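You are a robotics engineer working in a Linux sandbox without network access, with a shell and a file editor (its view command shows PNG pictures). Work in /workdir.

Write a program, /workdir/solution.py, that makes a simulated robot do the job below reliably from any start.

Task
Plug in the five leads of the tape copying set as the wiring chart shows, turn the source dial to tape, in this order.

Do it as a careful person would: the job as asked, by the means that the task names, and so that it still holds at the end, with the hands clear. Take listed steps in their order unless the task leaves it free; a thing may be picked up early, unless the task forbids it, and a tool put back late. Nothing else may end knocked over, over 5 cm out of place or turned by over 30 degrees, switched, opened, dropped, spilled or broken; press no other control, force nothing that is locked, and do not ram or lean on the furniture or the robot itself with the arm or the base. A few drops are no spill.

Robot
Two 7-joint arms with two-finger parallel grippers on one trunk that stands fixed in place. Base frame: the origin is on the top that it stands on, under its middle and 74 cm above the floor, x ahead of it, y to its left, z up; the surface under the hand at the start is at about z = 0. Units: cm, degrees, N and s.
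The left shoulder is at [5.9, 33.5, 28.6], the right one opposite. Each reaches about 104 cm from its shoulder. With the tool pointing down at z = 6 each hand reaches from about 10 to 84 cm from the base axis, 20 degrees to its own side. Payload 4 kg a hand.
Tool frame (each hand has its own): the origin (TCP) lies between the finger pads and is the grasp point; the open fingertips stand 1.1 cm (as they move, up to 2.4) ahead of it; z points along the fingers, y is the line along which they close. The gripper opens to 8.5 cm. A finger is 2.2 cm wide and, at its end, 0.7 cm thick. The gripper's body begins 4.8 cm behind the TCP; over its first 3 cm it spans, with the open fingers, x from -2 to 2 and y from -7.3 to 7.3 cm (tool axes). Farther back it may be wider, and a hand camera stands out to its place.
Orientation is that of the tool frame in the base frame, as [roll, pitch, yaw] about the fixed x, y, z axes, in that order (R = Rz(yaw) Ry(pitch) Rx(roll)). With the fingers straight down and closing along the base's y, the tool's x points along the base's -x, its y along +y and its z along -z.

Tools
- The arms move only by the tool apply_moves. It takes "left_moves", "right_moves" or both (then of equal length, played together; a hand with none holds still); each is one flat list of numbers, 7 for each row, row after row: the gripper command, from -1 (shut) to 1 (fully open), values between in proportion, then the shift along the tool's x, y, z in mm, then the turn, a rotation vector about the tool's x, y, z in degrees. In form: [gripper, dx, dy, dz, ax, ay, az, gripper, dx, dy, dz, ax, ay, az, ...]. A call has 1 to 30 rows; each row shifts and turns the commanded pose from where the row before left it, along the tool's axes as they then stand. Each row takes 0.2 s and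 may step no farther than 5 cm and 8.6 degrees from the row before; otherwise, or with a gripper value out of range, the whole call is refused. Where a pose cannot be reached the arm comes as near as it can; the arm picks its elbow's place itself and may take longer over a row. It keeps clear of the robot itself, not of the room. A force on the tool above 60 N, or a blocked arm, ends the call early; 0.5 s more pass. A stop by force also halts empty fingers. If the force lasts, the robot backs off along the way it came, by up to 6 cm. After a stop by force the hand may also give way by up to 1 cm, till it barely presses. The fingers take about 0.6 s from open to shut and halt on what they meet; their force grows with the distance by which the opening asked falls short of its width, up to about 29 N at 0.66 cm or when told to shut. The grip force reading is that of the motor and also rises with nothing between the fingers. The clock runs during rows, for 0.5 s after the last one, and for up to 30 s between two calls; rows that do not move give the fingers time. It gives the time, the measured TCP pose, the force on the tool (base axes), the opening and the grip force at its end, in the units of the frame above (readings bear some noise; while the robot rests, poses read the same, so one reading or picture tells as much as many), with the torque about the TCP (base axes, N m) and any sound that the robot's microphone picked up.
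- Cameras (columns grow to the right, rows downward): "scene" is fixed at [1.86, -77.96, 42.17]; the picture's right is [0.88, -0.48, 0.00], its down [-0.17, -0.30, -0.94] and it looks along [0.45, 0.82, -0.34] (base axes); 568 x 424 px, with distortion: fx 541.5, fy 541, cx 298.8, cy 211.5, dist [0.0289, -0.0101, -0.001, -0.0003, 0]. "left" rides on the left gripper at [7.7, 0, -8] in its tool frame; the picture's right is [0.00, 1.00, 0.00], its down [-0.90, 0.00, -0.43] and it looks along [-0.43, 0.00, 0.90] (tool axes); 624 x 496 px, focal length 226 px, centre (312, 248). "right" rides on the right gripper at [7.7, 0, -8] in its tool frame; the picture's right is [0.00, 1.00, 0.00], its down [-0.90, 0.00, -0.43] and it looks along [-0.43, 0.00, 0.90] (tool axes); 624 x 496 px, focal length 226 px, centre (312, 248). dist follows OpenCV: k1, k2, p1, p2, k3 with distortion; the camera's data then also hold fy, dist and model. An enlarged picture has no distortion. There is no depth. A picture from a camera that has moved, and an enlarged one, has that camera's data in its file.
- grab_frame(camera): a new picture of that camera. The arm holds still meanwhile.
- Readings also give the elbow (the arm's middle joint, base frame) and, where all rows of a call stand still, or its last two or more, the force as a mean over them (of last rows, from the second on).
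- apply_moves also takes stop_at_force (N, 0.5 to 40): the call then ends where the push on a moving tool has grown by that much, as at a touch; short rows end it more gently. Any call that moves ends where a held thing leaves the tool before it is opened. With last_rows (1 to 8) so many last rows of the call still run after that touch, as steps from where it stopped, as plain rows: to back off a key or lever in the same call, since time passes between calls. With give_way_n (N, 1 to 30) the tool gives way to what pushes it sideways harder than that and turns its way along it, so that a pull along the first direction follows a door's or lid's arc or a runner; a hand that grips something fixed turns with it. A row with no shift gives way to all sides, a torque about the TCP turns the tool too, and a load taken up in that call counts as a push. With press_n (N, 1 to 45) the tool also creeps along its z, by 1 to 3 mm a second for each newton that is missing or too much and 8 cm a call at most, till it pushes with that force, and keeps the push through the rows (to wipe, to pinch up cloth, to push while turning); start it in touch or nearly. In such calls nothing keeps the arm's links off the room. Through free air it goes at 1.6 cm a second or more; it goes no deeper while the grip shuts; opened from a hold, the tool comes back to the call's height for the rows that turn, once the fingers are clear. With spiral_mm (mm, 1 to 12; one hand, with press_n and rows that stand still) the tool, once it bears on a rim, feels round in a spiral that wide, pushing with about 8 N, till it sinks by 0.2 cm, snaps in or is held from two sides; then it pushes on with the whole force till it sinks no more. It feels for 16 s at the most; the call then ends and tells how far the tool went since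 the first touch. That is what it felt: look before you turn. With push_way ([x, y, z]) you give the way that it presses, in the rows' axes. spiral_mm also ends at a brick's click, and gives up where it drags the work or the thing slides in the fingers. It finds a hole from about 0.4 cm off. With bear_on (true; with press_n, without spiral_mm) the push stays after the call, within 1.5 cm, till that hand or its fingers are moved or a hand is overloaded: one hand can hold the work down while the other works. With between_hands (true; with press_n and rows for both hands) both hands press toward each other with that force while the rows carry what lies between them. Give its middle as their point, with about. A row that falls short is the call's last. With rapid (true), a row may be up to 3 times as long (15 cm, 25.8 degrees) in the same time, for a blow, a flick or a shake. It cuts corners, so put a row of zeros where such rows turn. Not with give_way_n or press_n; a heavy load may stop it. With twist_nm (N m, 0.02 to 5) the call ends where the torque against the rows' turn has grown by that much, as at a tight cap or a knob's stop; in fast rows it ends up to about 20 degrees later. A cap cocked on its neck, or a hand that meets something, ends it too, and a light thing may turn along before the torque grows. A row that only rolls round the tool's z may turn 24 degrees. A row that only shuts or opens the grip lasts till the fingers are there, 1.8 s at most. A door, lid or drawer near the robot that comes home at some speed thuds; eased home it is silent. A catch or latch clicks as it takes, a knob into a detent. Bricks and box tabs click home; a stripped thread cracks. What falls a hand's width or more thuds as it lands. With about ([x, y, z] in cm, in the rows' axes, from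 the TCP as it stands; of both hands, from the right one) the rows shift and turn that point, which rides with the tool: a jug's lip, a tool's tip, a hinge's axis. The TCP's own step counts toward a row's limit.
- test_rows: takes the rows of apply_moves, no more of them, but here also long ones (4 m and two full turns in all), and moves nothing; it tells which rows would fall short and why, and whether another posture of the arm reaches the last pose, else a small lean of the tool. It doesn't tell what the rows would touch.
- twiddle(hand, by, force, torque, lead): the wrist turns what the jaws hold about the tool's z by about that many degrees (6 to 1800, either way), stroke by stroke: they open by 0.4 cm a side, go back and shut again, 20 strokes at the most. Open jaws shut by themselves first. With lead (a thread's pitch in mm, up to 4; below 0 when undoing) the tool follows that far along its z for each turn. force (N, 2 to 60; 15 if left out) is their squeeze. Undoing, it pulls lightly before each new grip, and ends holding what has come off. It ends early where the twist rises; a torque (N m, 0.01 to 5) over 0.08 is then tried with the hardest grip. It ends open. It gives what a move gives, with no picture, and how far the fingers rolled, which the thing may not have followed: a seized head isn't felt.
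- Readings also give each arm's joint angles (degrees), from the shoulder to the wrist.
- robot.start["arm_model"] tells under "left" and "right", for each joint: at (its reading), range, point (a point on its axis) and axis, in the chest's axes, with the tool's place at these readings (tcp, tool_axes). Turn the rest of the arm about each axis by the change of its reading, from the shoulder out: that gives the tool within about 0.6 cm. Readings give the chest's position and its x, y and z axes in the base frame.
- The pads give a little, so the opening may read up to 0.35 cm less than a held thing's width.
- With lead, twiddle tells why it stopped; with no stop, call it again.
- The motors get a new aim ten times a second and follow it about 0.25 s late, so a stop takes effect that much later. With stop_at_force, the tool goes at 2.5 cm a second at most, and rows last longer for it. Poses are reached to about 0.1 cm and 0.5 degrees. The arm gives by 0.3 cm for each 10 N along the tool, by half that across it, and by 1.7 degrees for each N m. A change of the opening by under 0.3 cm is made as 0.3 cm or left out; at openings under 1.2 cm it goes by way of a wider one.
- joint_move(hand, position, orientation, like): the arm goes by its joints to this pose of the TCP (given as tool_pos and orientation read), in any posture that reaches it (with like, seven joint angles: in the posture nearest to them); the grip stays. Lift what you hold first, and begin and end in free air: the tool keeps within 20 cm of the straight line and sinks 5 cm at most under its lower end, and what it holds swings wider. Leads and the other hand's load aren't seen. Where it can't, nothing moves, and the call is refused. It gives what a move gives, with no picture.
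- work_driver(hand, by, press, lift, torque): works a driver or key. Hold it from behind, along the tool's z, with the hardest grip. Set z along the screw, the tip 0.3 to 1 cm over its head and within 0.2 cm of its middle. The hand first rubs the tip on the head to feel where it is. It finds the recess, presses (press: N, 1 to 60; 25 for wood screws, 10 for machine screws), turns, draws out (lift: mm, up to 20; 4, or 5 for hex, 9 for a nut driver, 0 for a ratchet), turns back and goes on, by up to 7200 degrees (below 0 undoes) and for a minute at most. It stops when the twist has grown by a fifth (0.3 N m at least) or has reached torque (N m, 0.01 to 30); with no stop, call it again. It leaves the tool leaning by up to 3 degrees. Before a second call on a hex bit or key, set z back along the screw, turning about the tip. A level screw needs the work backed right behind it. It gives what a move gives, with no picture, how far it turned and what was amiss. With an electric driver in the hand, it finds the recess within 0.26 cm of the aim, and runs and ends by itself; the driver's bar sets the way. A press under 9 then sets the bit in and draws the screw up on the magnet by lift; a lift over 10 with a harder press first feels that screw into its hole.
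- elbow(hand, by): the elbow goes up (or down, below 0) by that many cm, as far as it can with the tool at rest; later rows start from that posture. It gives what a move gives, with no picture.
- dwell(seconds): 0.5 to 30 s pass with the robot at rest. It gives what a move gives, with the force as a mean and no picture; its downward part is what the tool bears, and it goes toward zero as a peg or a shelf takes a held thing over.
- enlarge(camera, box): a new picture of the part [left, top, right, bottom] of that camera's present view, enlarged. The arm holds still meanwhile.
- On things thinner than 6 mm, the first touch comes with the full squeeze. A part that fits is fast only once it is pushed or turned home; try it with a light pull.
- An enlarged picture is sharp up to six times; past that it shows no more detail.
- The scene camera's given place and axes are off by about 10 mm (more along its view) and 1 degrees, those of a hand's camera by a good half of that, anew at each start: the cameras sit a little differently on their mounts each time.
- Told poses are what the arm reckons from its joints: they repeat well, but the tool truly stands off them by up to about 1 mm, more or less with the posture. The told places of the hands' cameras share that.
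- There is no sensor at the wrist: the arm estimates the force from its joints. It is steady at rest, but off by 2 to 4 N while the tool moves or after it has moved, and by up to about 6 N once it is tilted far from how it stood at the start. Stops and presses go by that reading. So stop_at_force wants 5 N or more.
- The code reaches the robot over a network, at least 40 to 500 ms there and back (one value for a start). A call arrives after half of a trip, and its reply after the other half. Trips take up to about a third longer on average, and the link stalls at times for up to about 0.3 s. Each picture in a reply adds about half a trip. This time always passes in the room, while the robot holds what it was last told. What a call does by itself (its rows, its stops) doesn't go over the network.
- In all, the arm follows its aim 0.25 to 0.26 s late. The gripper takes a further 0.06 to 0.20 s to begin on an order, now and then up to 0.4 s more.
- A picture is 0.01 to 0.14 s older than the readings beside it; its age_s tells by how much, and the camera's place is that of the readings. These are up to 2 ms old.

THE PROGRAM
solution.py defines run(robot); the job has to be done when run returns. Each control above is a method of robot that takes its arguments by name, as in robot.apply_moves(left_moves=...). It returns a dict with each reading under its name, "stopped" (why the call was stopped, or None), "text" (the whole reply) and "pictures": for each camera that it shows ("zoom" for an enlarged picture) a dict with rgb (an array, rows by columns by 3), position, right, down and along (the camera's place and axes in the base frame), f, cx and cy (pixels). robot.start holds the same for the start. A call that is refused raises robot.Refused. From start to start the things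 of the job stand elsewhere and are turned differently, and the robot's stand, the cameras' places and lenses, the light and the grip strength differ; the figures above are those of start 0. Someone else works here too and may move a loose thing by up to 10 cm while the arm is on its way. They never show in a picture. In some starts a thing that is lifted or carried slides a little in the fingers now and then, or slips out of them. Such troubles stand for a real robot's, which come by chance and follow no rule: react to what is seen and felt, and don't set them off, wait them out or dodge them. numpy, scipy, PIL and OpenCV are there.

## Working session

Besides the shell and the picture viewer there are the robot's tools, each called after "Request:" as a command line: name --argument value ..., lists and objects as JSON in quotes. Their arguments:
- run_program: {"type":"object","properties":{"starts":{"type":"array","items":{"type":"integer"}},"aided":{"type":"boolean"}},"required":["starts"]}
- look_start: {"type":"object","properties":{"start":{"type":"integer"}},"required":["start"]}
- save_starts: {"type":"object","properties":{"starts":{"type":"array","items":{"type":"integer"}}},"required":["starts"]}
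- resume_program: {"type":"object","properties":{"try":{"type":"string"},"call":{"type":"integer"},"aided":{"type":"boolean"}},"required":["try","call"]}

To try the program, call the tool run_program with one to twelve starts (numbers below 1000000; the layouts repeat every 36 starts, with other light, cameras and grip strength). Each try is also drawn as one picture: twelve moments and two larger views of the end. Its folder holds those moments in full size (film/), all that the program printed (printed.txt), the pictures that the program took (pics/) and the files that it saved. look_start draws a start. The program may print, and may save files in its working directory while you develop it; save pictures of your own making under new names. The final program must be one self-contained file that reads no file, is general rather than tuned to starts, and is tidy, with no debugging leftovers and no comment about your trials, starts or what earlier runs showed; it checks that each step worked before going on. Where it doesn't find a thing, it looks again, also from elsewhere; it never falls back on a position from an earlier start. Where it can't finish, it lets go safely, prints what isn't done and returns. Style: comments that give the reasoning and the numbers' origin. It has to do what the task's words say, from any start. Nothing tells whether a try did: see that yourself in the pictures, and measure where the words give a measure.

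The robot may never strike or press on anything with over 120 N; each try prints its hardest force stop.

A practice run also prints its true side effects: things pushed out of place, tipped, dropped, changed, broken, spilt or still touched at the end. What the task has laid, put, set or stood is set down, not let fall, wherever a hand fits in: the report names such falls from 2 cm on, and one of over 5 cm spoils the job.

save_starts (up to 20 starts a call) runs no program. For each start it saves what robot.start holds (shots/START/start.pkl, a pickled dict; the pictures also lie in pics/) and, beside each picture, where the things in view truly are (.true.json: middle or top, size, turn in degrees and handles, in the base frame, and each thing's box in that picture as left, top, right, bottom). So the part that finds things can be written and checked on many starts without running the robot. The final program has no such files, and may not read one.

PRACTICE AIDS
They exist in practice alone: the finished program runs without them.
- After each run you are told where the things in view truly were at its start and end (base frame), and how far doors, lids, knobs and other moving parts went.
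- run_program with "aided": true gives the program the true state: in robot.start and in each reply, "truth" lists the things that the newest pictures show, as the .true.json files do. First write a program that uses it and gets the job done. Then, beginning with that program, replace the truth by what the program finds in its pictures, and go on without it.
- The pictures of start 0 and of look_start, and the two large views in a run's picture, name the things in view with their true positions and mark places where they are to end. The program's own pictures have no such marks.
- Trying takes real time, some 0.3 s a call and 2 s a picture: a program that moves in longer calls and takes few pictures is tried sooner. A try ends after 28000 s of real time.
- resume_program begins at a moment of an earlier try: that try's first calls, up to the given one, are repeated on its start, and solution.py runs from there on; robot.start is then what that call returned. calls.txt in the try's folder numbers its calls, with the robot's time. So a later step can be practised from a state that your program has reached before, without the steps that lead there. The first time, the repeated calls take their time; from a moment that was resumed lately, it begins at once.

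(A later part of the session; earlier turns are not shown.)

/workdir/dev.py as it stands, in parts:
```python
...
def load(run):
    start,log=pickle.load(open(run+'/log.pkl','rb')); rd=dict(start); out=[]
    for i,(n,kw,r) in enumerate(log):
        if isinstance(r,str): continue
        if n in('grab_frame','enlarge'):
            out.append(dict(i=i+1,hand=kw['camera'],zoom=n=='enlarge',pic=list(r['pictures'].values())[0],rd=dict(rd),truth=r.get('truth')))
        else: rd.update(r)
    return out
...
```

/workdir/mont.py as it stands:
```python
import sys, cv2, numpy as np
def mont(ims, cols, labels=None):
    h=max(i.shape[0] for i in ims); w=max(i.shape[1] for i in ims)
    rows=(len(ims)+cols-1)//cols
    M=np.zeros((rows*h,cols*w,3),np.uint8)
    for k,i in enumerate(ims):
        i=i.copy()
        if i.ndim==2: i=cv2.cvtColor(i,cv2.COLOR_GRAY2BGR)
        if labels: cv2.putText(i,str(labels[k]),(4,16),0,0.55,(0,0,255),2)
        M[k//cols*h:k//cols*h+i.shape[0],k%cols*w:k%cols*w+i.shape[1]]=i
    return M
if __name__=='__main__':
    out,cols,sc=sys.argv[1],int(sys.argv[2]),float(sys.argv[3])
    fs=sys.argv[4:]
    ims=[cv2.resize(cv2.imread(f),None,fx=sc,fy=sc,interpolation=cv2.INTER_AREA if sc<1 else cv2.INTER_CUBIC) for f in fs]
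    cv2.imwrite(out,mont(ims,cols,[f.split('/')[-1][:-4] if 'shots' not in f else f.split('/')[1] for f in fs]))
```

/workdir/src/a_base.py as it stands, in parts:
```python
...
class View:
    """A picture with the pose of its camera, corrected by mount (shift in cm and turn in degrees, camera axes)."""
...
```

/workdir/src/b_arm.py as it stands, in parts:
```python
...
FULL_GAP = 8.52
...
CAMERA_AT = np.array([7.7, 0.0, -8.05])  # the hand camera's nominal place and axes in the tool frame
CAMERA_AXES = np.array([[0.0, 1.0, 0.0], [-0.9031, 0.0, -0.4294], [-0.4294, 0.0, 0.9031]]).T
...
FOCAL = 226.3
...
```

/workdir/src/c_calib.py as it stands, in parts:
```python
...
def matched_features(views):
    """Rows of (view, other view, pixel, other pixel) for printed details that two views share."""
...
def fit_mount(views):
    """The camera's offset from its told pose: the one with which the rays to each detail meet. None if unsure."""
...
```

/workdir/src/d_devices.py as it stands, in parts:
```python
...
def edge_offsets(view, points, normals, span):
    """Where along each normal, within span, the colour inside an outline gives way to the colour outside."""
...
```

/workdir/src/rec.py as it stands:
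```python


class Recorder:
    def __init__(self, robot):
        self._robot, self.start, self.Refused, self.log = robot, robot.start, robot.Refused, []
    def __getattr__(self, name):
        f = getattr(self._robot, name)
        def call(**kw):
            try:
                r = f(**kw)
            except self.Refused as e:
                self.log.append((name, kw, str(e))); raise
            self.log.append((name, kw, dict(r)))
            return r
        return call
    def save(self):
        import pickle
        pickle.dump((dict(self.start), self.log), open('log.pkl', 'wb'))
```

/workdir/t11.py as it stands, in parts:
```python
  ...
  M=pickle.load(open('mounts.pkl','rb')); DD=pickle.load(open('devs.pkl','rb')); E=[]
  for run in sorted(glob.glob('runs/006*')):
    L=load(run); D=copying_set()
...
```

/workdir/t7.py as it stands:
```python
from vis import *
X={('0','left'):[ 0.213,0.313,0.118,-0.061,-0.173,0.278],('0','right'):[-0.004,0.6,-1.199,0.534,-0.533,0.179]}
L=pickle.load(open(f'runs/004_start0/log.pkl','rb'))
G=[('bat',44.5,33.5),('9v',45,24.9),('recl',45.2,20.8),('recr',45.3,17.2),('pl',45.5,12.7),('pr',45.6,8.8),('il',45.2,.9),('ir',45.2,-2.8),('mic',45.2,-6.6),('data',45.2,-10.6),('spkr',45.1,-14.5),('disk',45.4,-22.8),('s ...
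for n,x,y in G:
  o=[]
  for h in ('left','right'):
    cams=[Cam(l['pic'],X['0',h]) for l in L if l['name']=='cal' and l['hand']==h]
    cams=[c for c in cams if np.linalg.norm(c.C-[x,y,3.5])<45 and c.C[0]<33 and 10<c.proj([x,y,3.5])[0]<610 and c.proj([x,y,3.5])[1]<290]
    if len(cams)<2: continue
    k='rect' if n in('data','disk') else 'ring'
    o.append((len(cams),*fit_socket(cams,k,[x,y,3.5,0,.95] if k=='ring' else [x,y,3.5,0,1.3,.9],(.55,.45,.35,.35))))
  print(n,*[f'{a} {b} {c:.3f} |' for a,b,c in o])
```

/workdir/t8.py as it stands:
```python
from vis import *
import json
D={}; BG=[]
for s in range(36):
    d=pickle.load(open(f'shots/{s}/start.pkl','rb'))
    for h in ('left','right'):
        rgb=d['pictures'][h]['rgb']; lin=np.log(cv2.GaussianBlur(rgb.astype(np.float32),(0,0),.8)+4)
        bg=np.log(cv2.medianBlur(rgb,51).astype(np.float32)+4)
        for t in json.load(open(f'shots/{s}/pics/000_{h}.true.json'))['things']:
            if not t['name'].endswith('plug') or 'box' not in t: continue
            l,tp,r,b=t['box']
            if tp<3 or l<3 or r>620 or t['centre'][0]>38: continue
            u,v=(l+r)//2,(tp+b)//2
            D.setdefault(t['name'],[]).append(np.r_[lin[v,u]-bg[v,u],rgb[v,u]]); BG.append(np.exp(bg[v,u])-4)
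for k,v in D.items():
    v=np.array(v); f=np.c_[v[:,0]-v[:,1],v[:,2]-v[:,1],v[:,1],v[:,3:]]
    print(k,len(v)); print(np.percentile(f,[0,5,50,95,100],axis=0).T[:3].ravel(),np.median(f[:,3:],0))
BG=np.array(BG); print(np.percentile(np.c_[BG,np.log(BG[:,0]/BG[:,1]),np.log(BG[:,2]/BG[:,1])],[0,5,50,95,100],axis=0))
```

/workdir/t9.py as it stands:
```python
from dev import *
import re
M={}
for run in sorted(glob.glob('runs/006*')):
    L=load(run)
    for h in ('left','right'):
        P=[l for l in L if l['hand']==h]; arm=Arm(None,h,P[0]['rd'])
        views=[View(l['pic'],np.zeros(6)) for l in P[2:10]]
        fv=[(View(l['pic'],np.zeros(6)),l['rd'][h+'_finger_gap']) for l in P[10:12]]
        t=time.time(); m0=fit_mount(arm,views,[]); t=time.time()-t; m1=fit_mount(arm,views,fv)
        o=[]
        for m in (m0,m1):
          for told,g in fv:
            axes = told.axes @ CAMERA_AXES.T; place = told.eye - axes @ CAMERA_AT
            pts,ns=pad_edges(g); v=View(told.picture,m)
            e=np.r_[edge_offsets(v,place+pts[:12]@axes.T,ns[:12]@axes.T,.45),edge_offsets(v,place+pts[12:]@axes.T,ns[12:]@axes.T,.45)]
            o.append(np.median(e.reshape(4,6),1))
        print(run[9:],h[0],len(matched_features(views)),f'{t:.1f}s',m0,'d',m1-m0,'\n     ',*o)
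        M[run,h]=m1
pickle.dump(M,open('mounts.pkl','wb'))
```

View /workdir/v/a.png

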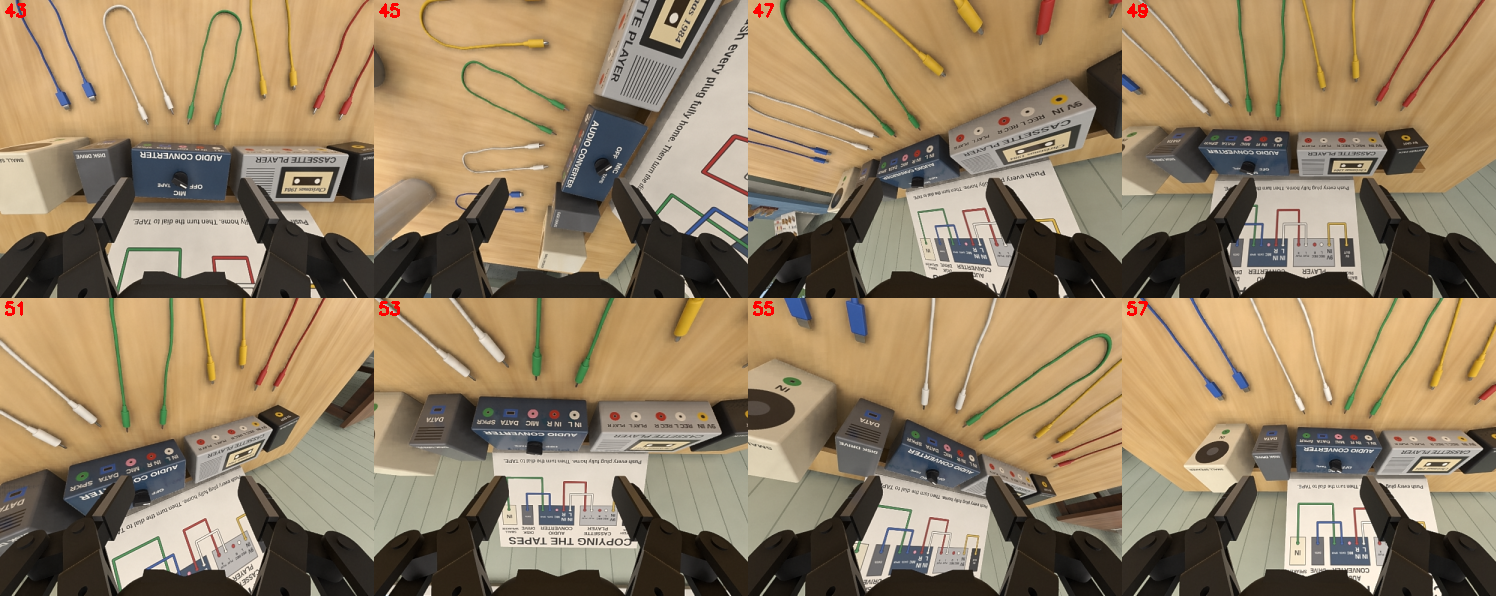

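```bash
cd /workdir && cat > t17.py <<'EOF'
from dev import *
def fit(V,m,extra,lag=None):
    first,second=m[:,0].astype(int),m[:,1].astype(int)
    def res(p):
        F=[View(v.picture,p[:6]) for v in V]; e=np.zeros(4); e[extra]=p[6:6+len(extra)]
        E=np.array([f.eye for f in F]); R=np.array([f.axes for f in F])
        def ray(px,idx):
            q=(px-F[0].centre-e[1:3])/(F[0].f*(1+e[0]/100)); q=q*(1+e[3]/100*(q**2).sum(1,keepdims=True))
            r=np.einsum('nij,nj->ni',R[idx],np.c_[q,np.ones(len(q))]); return r/np.linalg.norm(r,axis=1,keepdims=True)
        a,b=ray(m[:,2:4],first),ray(m[:,4:6],second); d=E[second]-E[first]
        A,B=np.cross(d,a),np.cross(d,b); return FOCAL*(A*b).sum(1)/np.sqrt((A*A+B*B).sum(1))
    p=np.zeros(6+len(extra))
    for s in(3,1,.4): p=least_squares(res,p,loss='cauchy',f_scale=s).x
    return p,np.median(abs(res(p))).round(2)
for run in ('runs/009_start10','runs/009_start0','runs/006_start13','runs/006_start22'):
  L=load(run)
  for h in('left','right'):
    V=[View(l['pic'],np.zeros(6)) for l in L if l['hand']==h and not l['zoom']][:8]
    m=matched_features(V)
    print(run[5:],h,V[0].f,*fit(V,m,[]),*fit(V,m,[0,1,2,3]))
EOF
python3 t17.py
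```

```text
009_start10 left 226.3 [ 0.04 -0.32 -0.26 -0.26 -0.13  0.11] 0.21 [ 0.03 -0.32 -0.29 -0.25 -0.15  0.12  0.03 -0.16 -0.06 -0.1 ] 0.2
009_start10 right 226.3 [ 0.24  0.08  0.62 -0.06 -0.39 -0.01] 0.39 [ 0.29  0.06  0.88  0.44 -0.44 -0.02 -0.89  0.1  -2.37  0.26] 0.37
009_start0 left 226.3 [ 0.21  0.31  0.14 -0.08 -0.22  0.35] 0.22 [ 0.21  0.27  0.04 -0.04 -0.23  0.36  0.32 -0.02 -0.51 -0.04] 0.22
009_start0 right 226.3 [ 0.01  0.69 -1.26  0.58 -0.58  0.06] 0.29 [ 0.01  0.65 -1.48  0.6  -0.53  0.06  0.71  0.09 -0.37 -0.22] 0.27
006_start13 left 226.3 [-0.43 -0.19  0.05 -0.62 -0.1  -0.11] 0.27 [-0.43 -0.21  0.08 -0.5  -0.06 -0.11 -0.1   0.17 -0.67  0.08] 0.27
006_start13 right 226.3 [ 0.07  0.14 -0.44  0.08 -0.37 -0.23] 0.26 [ 0.03  0.14 -0.47  0.03 -0.4  -0.23  0.01 -0.43  0.28 -0.06] 0.25
006_start22 left 226.3 [-0.02 -0.38 -0.76  0.35  0.56 -0.45] 0.36 [ 0.   -0.38 -0.79  0.22  0.58 -0.44  0.09  0.26  0.55 -0.01] 0.35
006_start22 right 226.3 [-0.25  0.45 -0.22 -0.61  0.15 -0.17] 0.31 [-0.32  0.42 -0.37 -0.69  0.09 -0.16  0.51 -0.83  0.17 -0.03] 0.3
```

```bash
cd /workdir && grep -l -i "finger\|pad" t[0-9].py vis.py; python3 - <<'EOF'
from dev import *
ims=[]
for run,h in (('runs/006_start8','left'),('runs/006_start22','right')):
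    P=[l for l in load(run) if l['hand']==h]
    for k in(10,11): ims.append(P[k]['pic']['rgb'][...,::-1]); print(P[k]['rd'][h+'_finger_gap'])
cv2.imwrite('v/a.png',mont(ims,2))
EOF
grep -n -i -A28 "def finger" t9.py t8.py t7.py vis.py | cut -c1-190 | head -60
```

```text
t5.py
t9.py
8.51
2.01
8.52
2.01
```

View /workdir/v/a.png

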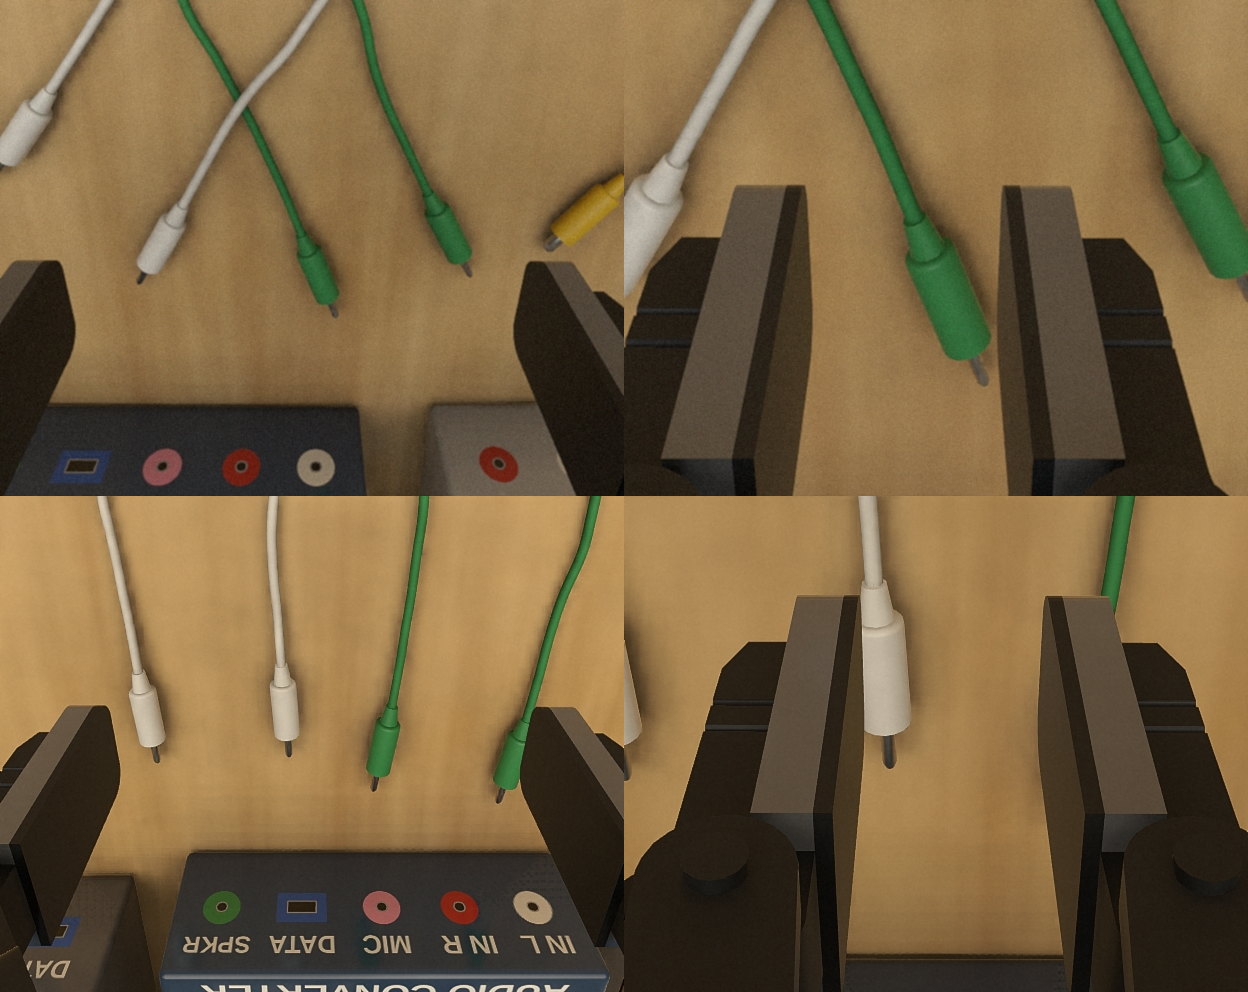

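```bash
cd /workdir && cat > t18.py <<'EOF'
from dev import *
from t11 import truth
def pad_edges():
    z=np.linspace(-2.0,-0.2,8)
    E=[]
    for s in(1,-1):
        E.append((np.stack([0*z-1.1,0*z+s*FULL_GAP/2,z],1),np.array([0,-s,0.])))
        y=np.linspace(4.35,4.8,4); E.append((np.stack([0*y+1.1,s*y,0*y+0.82],1),np.array([0,0,1.])))
    return E
def in_tool(v,mount): return View(dict(v.picture,position=CAMERA_AT,right=CAMERA_AXES[:,0],down=CAMERA_AXES[:,1],along=CAMERA_AXES[:,2]),mount)
S=[]
for run in sorted(glob.glob('runs/006*'))+['runs/009_start10','runs/009_start0']:
  L=load(run)
  for h in('left','right'):
    V=[View(l['pic'],np.zeros(6)) for l in L if l['hand']==h and not l['zoom']][:8]
    m=fit_mount(V)
    o=np.array([[np.median(edge_offsets(in_tool(v,m),P,np.tile(n,(len(P),1)),.5)) for P,n in pad_edges()] for v in V])
    print(run[5:],h,np.median(o,0),np.median(abs(o-np.median(o,0)),0)); S.append(np.median(o,0))
print(np.mean(S,0),np.std(S,0))
EOF
python3 t18.py
```

```text
006_start13 left [-0.13  0.05  0.01  0.02] [0.   0.   0.   0.01]
006_start13 right [-0.05 -0.13  0.02 -0.15] [0.   0.03 0.   0.01]
006_start19 left [-0.06  0.1  -0.02  0.1 ] [0.   0.01 0.   0.01]
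006_start19 right [-0.01 -0.04 -0.04 -0.09] [0.   0.08 0.   0.04]
006_start22 left [-0.04 -0.12  0.04 -0.17] [0.   0.02 0.   0.05]
006_start22 right [-0.01  0.01 -0.07 -0.06] [0.   0.06 0.   0.01]
006_start26 left [-0.08 -0.09  0.05 -0.03] [0.   0.03 0.   0.06]
006_start26 right [ 0.02 -0.03  0.   -0.05] [0.   0.05 0.   0.04]
006_start8 left [-0.04 -0.14 -0.03 -0.1 ] [0.   0.03 0.01 0.07]
006_start8 right [ 0.01 -0.    0.04  0.02] [0.   0.01 0.   0.03]
009_start10 left [-0.02 -0.12 -0.03 -0.13] [0.   0.01 0.   0.01]
009_start10 right [-0.05 -0.11  0.13 -0.19] [0.   0.1  0.   0.01]
009_start0 left [ 0.01  0.07 -0.06  0.  ] [0.   0.06 0.   0.04]
009_start0 right [-0.03 -0.03  0.01 -0.01] [0.   0.09 0.   0.04]
[-0.03 -0.04  0.   -0.06] [0.04 0.08 0.05 0.08]
```

```bash
cd /workdir && ls src && wc -l src/*.py && cat mk.sh && cat src/a_base.py src/b_arm.py
```

```text
a_base.py
b_arm.py
c_calib.py
d_devices.py
e_leads.py
f_grip.py
g_job.py
rec.py
x_collect.py
x_dev.py
x_push.py
x_reach.py
   71 src/a_base.py
  156 src/b_arm.py
   50 src/c_calib.py
  139 src/d_devices.py
  143 src/e_leads.py
   65 src/f_grip.py
  293 src/g_job.py
   18 src/rec.py
   22 src/x_collect.py
   33 src/x_dev.py
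   27 src/x_push.py
   18 src/x_reach.py
 1035 total
#!/bin/sh
cd /workdir && cat src/[a-m]_*.py src/rec.py src/${1:-x_dev}.py > solution.py && python3 -m py_compile solution.py
import collections
import dataclasses
import itertools
from dataclasses import dataclass

import cv2
import numpy as np
from scipy.optimize import least_squares
from scipy.spatial.transform import Rotation

UP = np.array([0.0, 0.0, 1.0])


class Trouble(Exception):
    """A step did not come out as planned."""


def heading(yaw):
    """The level unit vector that points yaw degrees left of straight ahead."""
    return np.array([np.cos(np.radians(yaw)), np.sin(np.radians(yaw)), 0.0])


def wrapped(angle):
    return (angle + 180.0) % 360.0 - 180.0


def turned(degrees):
    """The rotation matrix of a rotation vector."""
    return Rotation.from_rotvec(degrees, degrees=True).as_matrix()


def tool_axes(yaw, tilt=0.0, roll=0.0):
    """The tool with its fingers down, leaning forward by tilt, its camera behind it as seen along yaw."""
    return turned([0, 0, yaw]) @ turned([roll, 0, 0]) @ turned([0, -tilt, 0]) @ np.diag([-1.0, 1.0, -1.0])


def yaw_and_tilt(axes):
    yaw = np.degrees(np.arctan2(-axes[0, 1], axes[1, 1]))
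    return yaw, np.degrees(np.arctan2(axes[:, 2] @ heading(yaw), -axes[2, 2]))


class View:
    """A picture with the pose of its camera, corrected by mount (shift in cm and turn in degrees, camera axes)."""

    def __init__(self, picture, mount):
        self.picture = picture
        self.rgb = np.ascontiguousarray(picture["rgb"], dtype=np.uint8)
        told = Rotation.from_matrix(np.stack([picture[k] for k in ("right", "down", "along")], 1)).as_matrix()
        self.eye = np.asarray(picture["position"], float) + told @ mount[:3]
        self.axes = told @ turned(mount[3:])
        self.f = picture["f"]
        self.centre = np.array([picture["cx"], picture["cy"]]) - 0.5  # OpenCV counts from a pixel's middle

    def project(self, points):
        local = (np.asarray(points, float) - self.eye) @ self.axes
        return local[..., :2] / np.maximum(local[..., 2:], 1e-3) * self.f + self.centre

    def rays(self, pixels):
        flat = (np.asarray(pixels, float) - self.centre) / self.f
        rays = np.concatenate([flat, np.ones_like(flat[..., :1])], -1) @ self.axes.T
        return rays / np.linalg.norm(rays, axis=-1, keepdims=True)

    def sees(self, points, margin=2):
        pixels = self.project(points)
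        return np.all((pixels > margin) & (pixels < np.array(self.rgb.shape[1::-1]) - 1 - margin), axis=-1)

    def sample(self, points, image=None):
        """The picture's values at a two-dimensional array of points."""
        pixels = np.clip(self.project(points), -1e4, 1e4).astype(np.float32)
        image = self.rgb.astype(np.float32) if image is None else image
        return cv2.remap(image, pixels[..., 0], pixels[..., 1], cv2.INTER_LINEAR, borderMode=cv2.BORDER_REPLICATE)


# ---------------------------------------------------------------- the arms

FULL_GAP = 8.52
WRIST = 31.0  # from the TCP back to the wrist's joint, from the arm's model
NEAREST, FARTHEST = 25.5, 72.0  # the wrist's distance from the shoulder at the limits of the elbow
ABOVE = 19.0  # a TCP height at which the fingers clear the 14 cm of the speaker
CAMERA_AT = np.array([7.7, 0.0, -8.05])  # the hand camera's nominal place and axes in the tool frame
CAMERA_AXES = np.array([[0.0, 1.0, 0.0], [-0.9031, 0.0, -0.4294], [-0.4294, 0.0, 0.9031]]).T
PICTURE = np.array([624.0, 496.0])
FOCAL = 226.3


class Arm:
    """One arm with its gripper and camera. Poses are a TCP position and the tool's axes as columns."""

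    def __init__(self, robot, name, readings):
        self.robot, self.name, self.readings = robot, name, readings
        self.side = 1 if name == "left" else -1
        self.shoulder = np.array([6.0, 33.0 * self.side, 28.6])
        self.opening = FULL_GAP
        self.mount = np.zeros(6)
        self.parked = False

    def read(self, what):
        return self.readings[f"{self.name}_{what}"]

    @property
    def place(self):
        return np.array(self.read("tool_pos"), float)

    @property
    def axes(self):
        return Rotation.from_euler("xyz", self.read("orientation"), degrees=True).as_matrix()

    def call(self, control, **arguments):
        try:
            reply = getattr(self.robot, control)(**arguments)
        except self.robot.Refused as refusal:
            raise Trouble(f"{control} was refused: {refusal}") from None
        self.readings.update(reply)
        return reply

    def rows(self, poses, step=4.0, turn=8.0, least=1):
        """Rows along straight lines from the measured pose through the given poses."""
        place, axes = self.place, self.axes
        rows = []
        for goal, goal_axes in poses:
            shift = np.asarray(goal, float) - place
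            spin = Rotation.from_matrix(axes.T @ goal_axes).as_rotvec(degrees=True)
            count = max(least, int(np.ceil(max(np.linalg.norm(shift) / step, np.linalg.norm(spin) / turn))))
            for _ in range(count):
                rows.append([self.opening / FULL_GAP * 2 - 1, *(axes.T @ shift * 10 / count), *(spin / count)])
                axes = axes @ turned(spin / count)
            place = place + shift
        return rows

    def play(self, rows, **options):
        self.parked = False
        for first in range(0, len(rows), 30):
            moves = [float(value) for row in rows[first:first + 30] for value in row]
            reply = self.call("apply_moves", **{f"{self.name}_moves": moves}, **options)
            if reply["stopped"]:
                break
        return reply

    def move(self, *poses, step=4.0, least=1, **options):
        """Go through the poses; it is trouble if the last one is not reached."""
        reply = self.play(self.rows(poses, step, least=least), **options)
        miss = np.linalg.norm(self.place - poses[-1][0])
        if reply["stopped"] or miss > 0.6:
            raise Trouble(f"the {self.name} hand ended {miss:.1f} cm off its goal ({reply['stopped'] or 'out of reach'})")

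    def push(self, way, distance, force):
        """Go straight along a direction until the push has grown by force; the arm then eases off by itself."""
        return self.play(self.rows([(self.place + distance * way, self.axes)], step=max(0.2, distance / 29)), stop_at_force=force)

    def set_opening(self, opening):
        self.opening = opening
        return self.play([[opening / FULL_GAP * 2 - 1, 0, 0, 0, 0, 0, 0]] * 2)

    def stretch(self, place, axes):
        """The wrist's distance from the shoulder, the angle by which it lies inward, and about where joint 7 is."""
        reach = np.asarray(place) - WRIST * axes[:, 2] - self.shoulder
        inward = np.degrees(np.arctan2(-self.side * reach[1], reach[0]))
        return np.linalg.norm(reach), inward, wrapped(120.0 - inward - self.side * yaw_and_tilt(axes)[0]) + 45.0

    def ease(self, *poses):
        """How far the worst of these poses is from the arm's limits, in cm (5 degrees of joint 7 count as one)."""
        stretches = [self.stretch(*pose) for pose in poses]
        return min(min(reach - NEAREST, FARTHEST - reach, (210.0 - roll) / 5, (roll + 130.0) / 5) for reach, _, roll in stretches)

    def can(self, *poses):
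        """Whether the arm really gets through these poses from where it is."""
        rows = self.rows(poses, step=30.0, turn=60.0)
        try:
            reply = self.robot.test_rows(**{f"{self.name}_moves": [float(value) for row in rows for value in row]})
        except self.robot.Refused:
            return False
        return "every row is in reach" in reply["text"]

    def raised(self, place, axes):
        """The pose, lifted as far as it must be where the wrist would come too near the shoulder."""
        place = np.array(place, float)
        while self.stretch(place, axes)[0] < NEAREST + 2:
            place[2] += 1.0
        return place, axes

    def way_to(self, place, axes):
        """Poses up, across above the devices and down, turning the way round that joint 7 allows."""
        ends = []
        for at, tool in ((self.place, self.axes), (np.asarray(place, float), axes)):
            _, inward, roll = self.stretch(at, tool)
            ends.append(np.r_[at[:2], max(at[2], ABOVE), self.side * (165.0 - inward - roll), yaw_and_tilt(tool)[1]])
        poses = []
        for *at, yaw, tilt in np.linspace(*ends, 2 + int(max(abs(ends[1] - ends[0]) / (12, 12, 12, 40, 40)))):
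            poses.append(self.raised(at, tool_axes(yaw, tilt)))
        return [*poses, (np.asarray(place, float), axes)]

    def jump(self, place, axes):
        """Go by the joints to a pose high in free air, into the posture with the elbow up and outward."""
        _, inward, roll = self.stretch(place, axes)
        like = [inward - 30, 30, -45, 100, 25, 60, min(roll, 160)]
        self.parked = False
        reply = self.call("joint_move", hand=self.name, position=[float(v) for v in place], like=[float(v) for v in like],
                          orientation=Rotation.from_matrix(axes).as_euler("xyz", degrees=True).tolist())
        if reply["stopped"]:
            raise Trouble(reply["stopped"])

    def park(self):
        """Stand out to the own side, where the other arm can work the whole row."""
        if not self.parked:
            self.jump([32, 60 * self.side, 28], tool_axes(75 * self.side))
            self.parked = True

    def camera_pose(self, place, axes):
        """Where the camera is, and its axes, with the tool in this pose."""
        told = axes @ CAMERA_AXES
        return place + axes @ CAMERA_AT + told @ self.mount[:3], told @ turned(self.mount[3:])

    def tool_seen(self, view):
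        """The tool's pose by a picture's camera data, which are steadier than the tool's own readings."""
        axes = view.axes @ turned(self.mount[3:]).T @ CAMERA_AXES.T
        return view.eye - self.camera_pose(np.zeros(3), axes)[0], axes

    def look(self, at=None, zoom=1.0):
        """A picture, or an enlarged part of it about a point."""
        if at is None:
            return View(self.robot.grab_frame(camera=self.name)["pictures"][self.name], self.mount)
        eye, axes = self.camera_pose(self.place, self.axes)
        local = (np.asarray(at) - eye) @ axes
        half = PICTURE / 2 / zoom
        middle = np.clip(PICTURE / 2 + FOCAL * local[:2] / max(local[2], 1.0), half, PICTURE - half)
        box = [int(round(v)) for v in (*(middle - half), *(middle + half))]
        return View(self.robot.enlarge(camera=self.name, box=box)["pictures"]["zoom"], self.mount)
```

```bash
cd /workdir && cat src/c_calib.py src/d_devices.py
```

```text
# ---------------------------------------------------------------- how each hand camera really sits

def soft(residuals, scale):
    """Residuals in units of scale, flattened as by a Cauchy loss so that stray ones count little."""
    return np.sign(residuals) * np.sqrt(np.log1p((residuals / scale) ** 2))


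def matched_features(views):
    """Rows of (view, other view, pixel, other pixel) for printed details that two views share."""
    sift = cv2.SIFT_create(1200, contrastThreshold=0.03, enable_precise_upscale=True)
    found = [sift.detectAndCompute(cv2.cvtColor(view.rgb, cv2.COLOR_RGB2GRAY), None) for view in views]
    rows = []
    for i, j in itertools.combinations(range(len(views)), 2):
        if min(len(found[i][0]), len(found[j][0])) < 2:
            continue
        pairs = [a for a, b in cv2.BFMatcher().knnMatch(found[i][1], found[j][1], k=2) if a.distance < 0.7 * b.distance]
        for pair in pairs:
            one, other = found[i][0][pair.queryIdx].pt, found[j][0][pair.trainIdx].pt
            a, b = views[i].rays(one), views[j].rays(other)
            depths = np.linalg.lstsq(np.stack([a, -b], 1), views[j].eye - views[i].eye, rcond=None)[0]
            here, there = views[i].eye + a * depths[0], views[j].eye + b * depths[1]
            # The gripper stays put in the picture, and the rays to a true detail pass within the mount's error.
            if np.hypot(one[0] - other[0], one[1] - other[1]) > 6 and depths.min() > 12 and depths.max() < 70 \
                    and np.linalg.norm(here - there) < 3 and here[2] > -3:
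                rows.append((i, j, *one, *other))
    return np.array(rows).reshape(-1, 6)


def fit_mount(views):
    """The camera's offset from its told pose: the one with which the rays to each detail meet. None if unsure."""
    matches = matched_features(views)
    if len(matches) < 150:
        return None
    first, second = matches[:, 0].astype(int), matches[:, 1].astype(int)

    def misses(mount):
        fitted = [View(view.picture, mount) for view in views]
        eyes, a, b = np.array([view.eye for view in fitted]), np.zeros((len(first), 3)), np.zeros((len(first), 3))
        for index, view in enumerate(fitted):
            a[first == index] = view.rays(matches[first == index, 2:4])
            b[second == index] = view.rays(matches[second == index, 4:6])
        across_a, across_b = np.cross(eyes[second] - eyes[first], a), np.cross(eyes[second] - eyes[first], b)
        return FOCAL * (across_a * b).sum(1) / np.sqrt((across_a ** 2 + across_b ** 2).sum(1))

    mount = np.zeros(6)
    for pixels in (3.0, 1.0, 0.4):
        mount = least_squares(misses, mount, loss="cauchy", f_scale=pixels).x
    return mount if np.median(abs(misses(mount))) < 0.7 else None


# ---------------------------------------------------------------- the devices and their sockets

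SOCKET_Z = 3.6
RING = 0.93  # radius of a round socket's coloured ring
FRAME = (1.22, 0.85)  # half width and half height of a data socket's blue frame


@dataclass
class Device:
    """A box with sockets in its front. Its pose is the middle of the front, at the sockets' height, and its yaw."""
    name: str
    size: tuple  # width, depth, height
    sockets: dict  # label: (cm left of the middle, the log ratio of its red, green and blue to the front's)
    front: np.ndarray = None
    yaw: float = 0.0

    def socket(self, label):
        return self.front + self.sockets[label][0] * heading(self.yaw + 90)

    def distance(self, points):
        """How far outside of the box the nearest of the points is; below zero inside."""
        width, depth, height = self.size
        local = (points - self.front) @ turned([0, 0, self.yaw]) - (depth / 2, 0, height / 2 - SOCKET_Z)
        beyond = abs(local) - (depth / 2, width / 2, height / 2)
        return float((np.linalg.norm(beyond.clip(0), axis=1) + beyond.max(1).clip(None, 0)).min())

    def corners(self):
        width, depth, height = self.size
        return np.array([self.front + heading(self.yaw) * x + heading(self.yaw + 90) * y + UP * (z - SOCKET_Z)
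                         for x in (0, depth) for y in (-width / 2, width / 2) for z in (0, height)])


def copying_set():
    """The five devices from left to right; sizes and colours are as measured in calibrated pictures."""
    return {device.name: device for device in (
        Device("battery pack", (7.0, 11.0, 7.0), {"9V OUT": (0.0, (1.0, 0.85, 0.1))}),
        Device("cassette player", (21.0, 11.0, 7.0), {
            "9V IN": (7.9, (0.15, 0.02, -0.6)), "REC L": (3.9, (0.24, 0.25, 0.24)), "REC R": (0.4, (-0.05, -0.75, -0.9)),
            "PLAY L": (-4.1, (0.24, 0.25, 0.24)), "PLAY R": (-7.9, (-0.05, -0.75, -0.9))}),
        Device("audio converter", (20.0, 11.0, 7.0), {
            "IN L": (7.6, (1.0, 0.95, 0.8)), "IN R": (4.0, (0.68, -0.08, -0.3)), "MIC": (0.2, (0.9, 0.62, 0.6)),
            "DATA": (-3.7, (0.03, 0.18, 0.4)), "SPKR": (-7.6, (0.13, 0.48, 0.0))}),
        Device("disk drive", (6.0, 11.0, 10.0), {"DATA": (0.0, (-0.23, -0.03, 0.3))}),
        Device("small speaker", (9.0, 11.0, 14.0), {"IN": (0.0, (-0.7, -0.37, -0.66))}))}


def outline(label, count=40):
    """Points (left, up) round a socket's ring or frame, with their outward normals."""
    if label != "DATA":
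        angles = np.linspace(0, 2 * np.pi, count, endpoint=False)
        normals = np.stack([np.cos(angles), np.sin(angles)], 1)
        return normals * RING, normals
    normals = np.repeat([[0, 1], [0, -1], [1, 0], [-1, 0]], count // 4, axis=0)
    along = np.tile(np.linspace(-0.75, 0.75, count // 4), 4)[:, None] * abs(normals[:, ::-1])
    return (normals + along) * FRAME, normals.astype(float)


def on_front(flat, yaw):
    return flat[..., :1] * heading(yaw + 90) + flat[..., 1:] * UP


def log_colours(view):
    return np.log(cv2.GaussianBlur(view.rgb.astype(np.float32), (0, 0), 0.7) + 4)


def socket_likeness(views, label, contrast, places, yaw):
    """For a grid of places, how well the step in colour all round a socket's outline shows there, up to 1."""
    contrast = np.array(contrast, np.float32)
    edge, normals = outline(label, 12)
    scores = []
    for view, image in views:
        score = 0
        for point, normal in zip(edge, normals):
            step = view.sample(places + on_front(point - 0.24 * normal, yaw), image) \
                - view.sample(places + on_front(point + 0.24 * normal, yaw), image)
            share = step @ contrast / (contrast @ contrast)
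            stray = np.linalg.norm(step - share[..., None] * contrast, axis=-1) / np.linalg.norm(contrast)
            score = score + np.clip(np.minimum(share, 2.5 - share), -0.3, 0.9) / 0.9 - np.minimum(stray, 0.5)
        scores.append(np.where(view.sees(places), score / len(edge), 0))
    # A finger or a cord may hide the socket in some of the views.
    return np.sort(scores, axis=0)[len(views) // 2:].mean(0)


def find_device(views, device, x_range, y_range):
    """The best (likeness, front, yaw) for a device whose front's middle lies in the given ranges."""
    cell, half = 0.2, max(abs(offset) for offset, _ in device.sockets.values())
    margin = np.array([round(half * 0.45 / cell), round(half / cell)]) + 1
    xs = np.arange(x_range[0] - margin[0] * cell, x_range[1] + margin[0] * cell, cell)
    ys = np.arange(y_range[0] - margin[1] * cell, y_range[1] + margin[1] * cell, cell)
    places = np.stack([*np.meshgrid(xs, ys, indexing="ij"), np.full((len(xs), len(ys)), SOCKET_Z)], -1)
    views = [(view, log_colours(view)) for view in views]
    maps = {label: socket_likeness(views, label, contrast, places, device.yaw)
            for label, (_, contrast) in device.sockets.items()}
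    inner = np.s_[margin[0]:-margin[0], margin[1]:-margin[1]]
    best = (-1.0, None, None)
    for yaw in np.arange(-25.0, 26.0) if half else [device.yaw]:
        shifts = {label: np.round(offset * heading(yaw + 90)[:2] / cell).astype(int)
                  for label, (offset, _) in device.sockets.items()}
        total = np.mean([np.roll(maps[label], -shift, (0, 1)) for label, shift in shifts.items()], axis=0)[inner]
        at = np.unravel_index(total.argmax(), total.shape)
        if total[at] > best[0]:
            best = (float(total[at]), places[inner][at], float(yaw))
    return best


def edge_offsets(view, points, normals, span):
    """Where along each normal, within span, the colour inside an outline gives way to the colour outside."""
    steps = np.linspace(-span, span, 41)
    profile = view.sample(points[:, None] + normals[:, None] * steps[:, None])
    contrast = np.median(profile[:, :10], axis=(0, 1)) - np.median(profile[:, -10:], axis=(0, 1))
    level = cv2.GaussianBlur(profile @ contrast / (contrast @ contrast + 1e-6), (0, 0), sigmaX=1.5, sigmaY=0.01)
    fall = -np.gradient(level, axis=1)
    near_peak = abs(np.arange(len(steps)) - fall.argmax(1)[:, None]) < 8
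    weight = np.clip(fall - fall.max(1, keepdims=True) / 2, 0, None) * near_peak + 1e-12
    return weight @ steps / weight.sum(1)


def fit_socket(views, label, centre, yaw):
    """Fit a socket's outline to its edges in the views: (centre, yaw, the share of the edge that fits)."""
    edge, normals = outline(label)

    def misses(pose, rays):
        ahead, left = heading(pose[3]), heading(pose[3] + 90)
        terms = []
        for view, ray in zip(views, rays):
            hits = view.eye + ray * (((pose[:3] - view.eye) @ ahead) / (ray @ ahead))[:, None] - pose[:3]
            flat = np.stack([hits @ left, hits[:, 2]], 1)
            terms.append(((flat - edge) * normals).sum(1) if label == "DATA" else np.linalg.norm(flat, axis=1) - RING)
        return np.concatenate(terms) - pose[4]  # blur makes an outline look a little larger or smaller

    pose = np.array([*centre, yaw, 0.0])
    for span, scale in ((0.45, 0.1), (0.35, 0.04), (0.25, 0.02), (0.2, 0.02)):
        points, outward = pose[:3] + on_front(edge, pose[3]), on_front(normals, pose[3])
        rays = [view.rays(view.project(points + outward * edge_offsets(view, points, outward, span)[:, None]))
                for view in views]
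        pose = least_squares(lambda p: np.r_[soft(misses(p, rays), scale), (p[2] - SOCKET_Z) / 0.1, p[4] / 0.03], pose).x
    return pose[:3], float(pose[3]), float(np.mean(abs(misses(pose, rays)) < 0.05))
```

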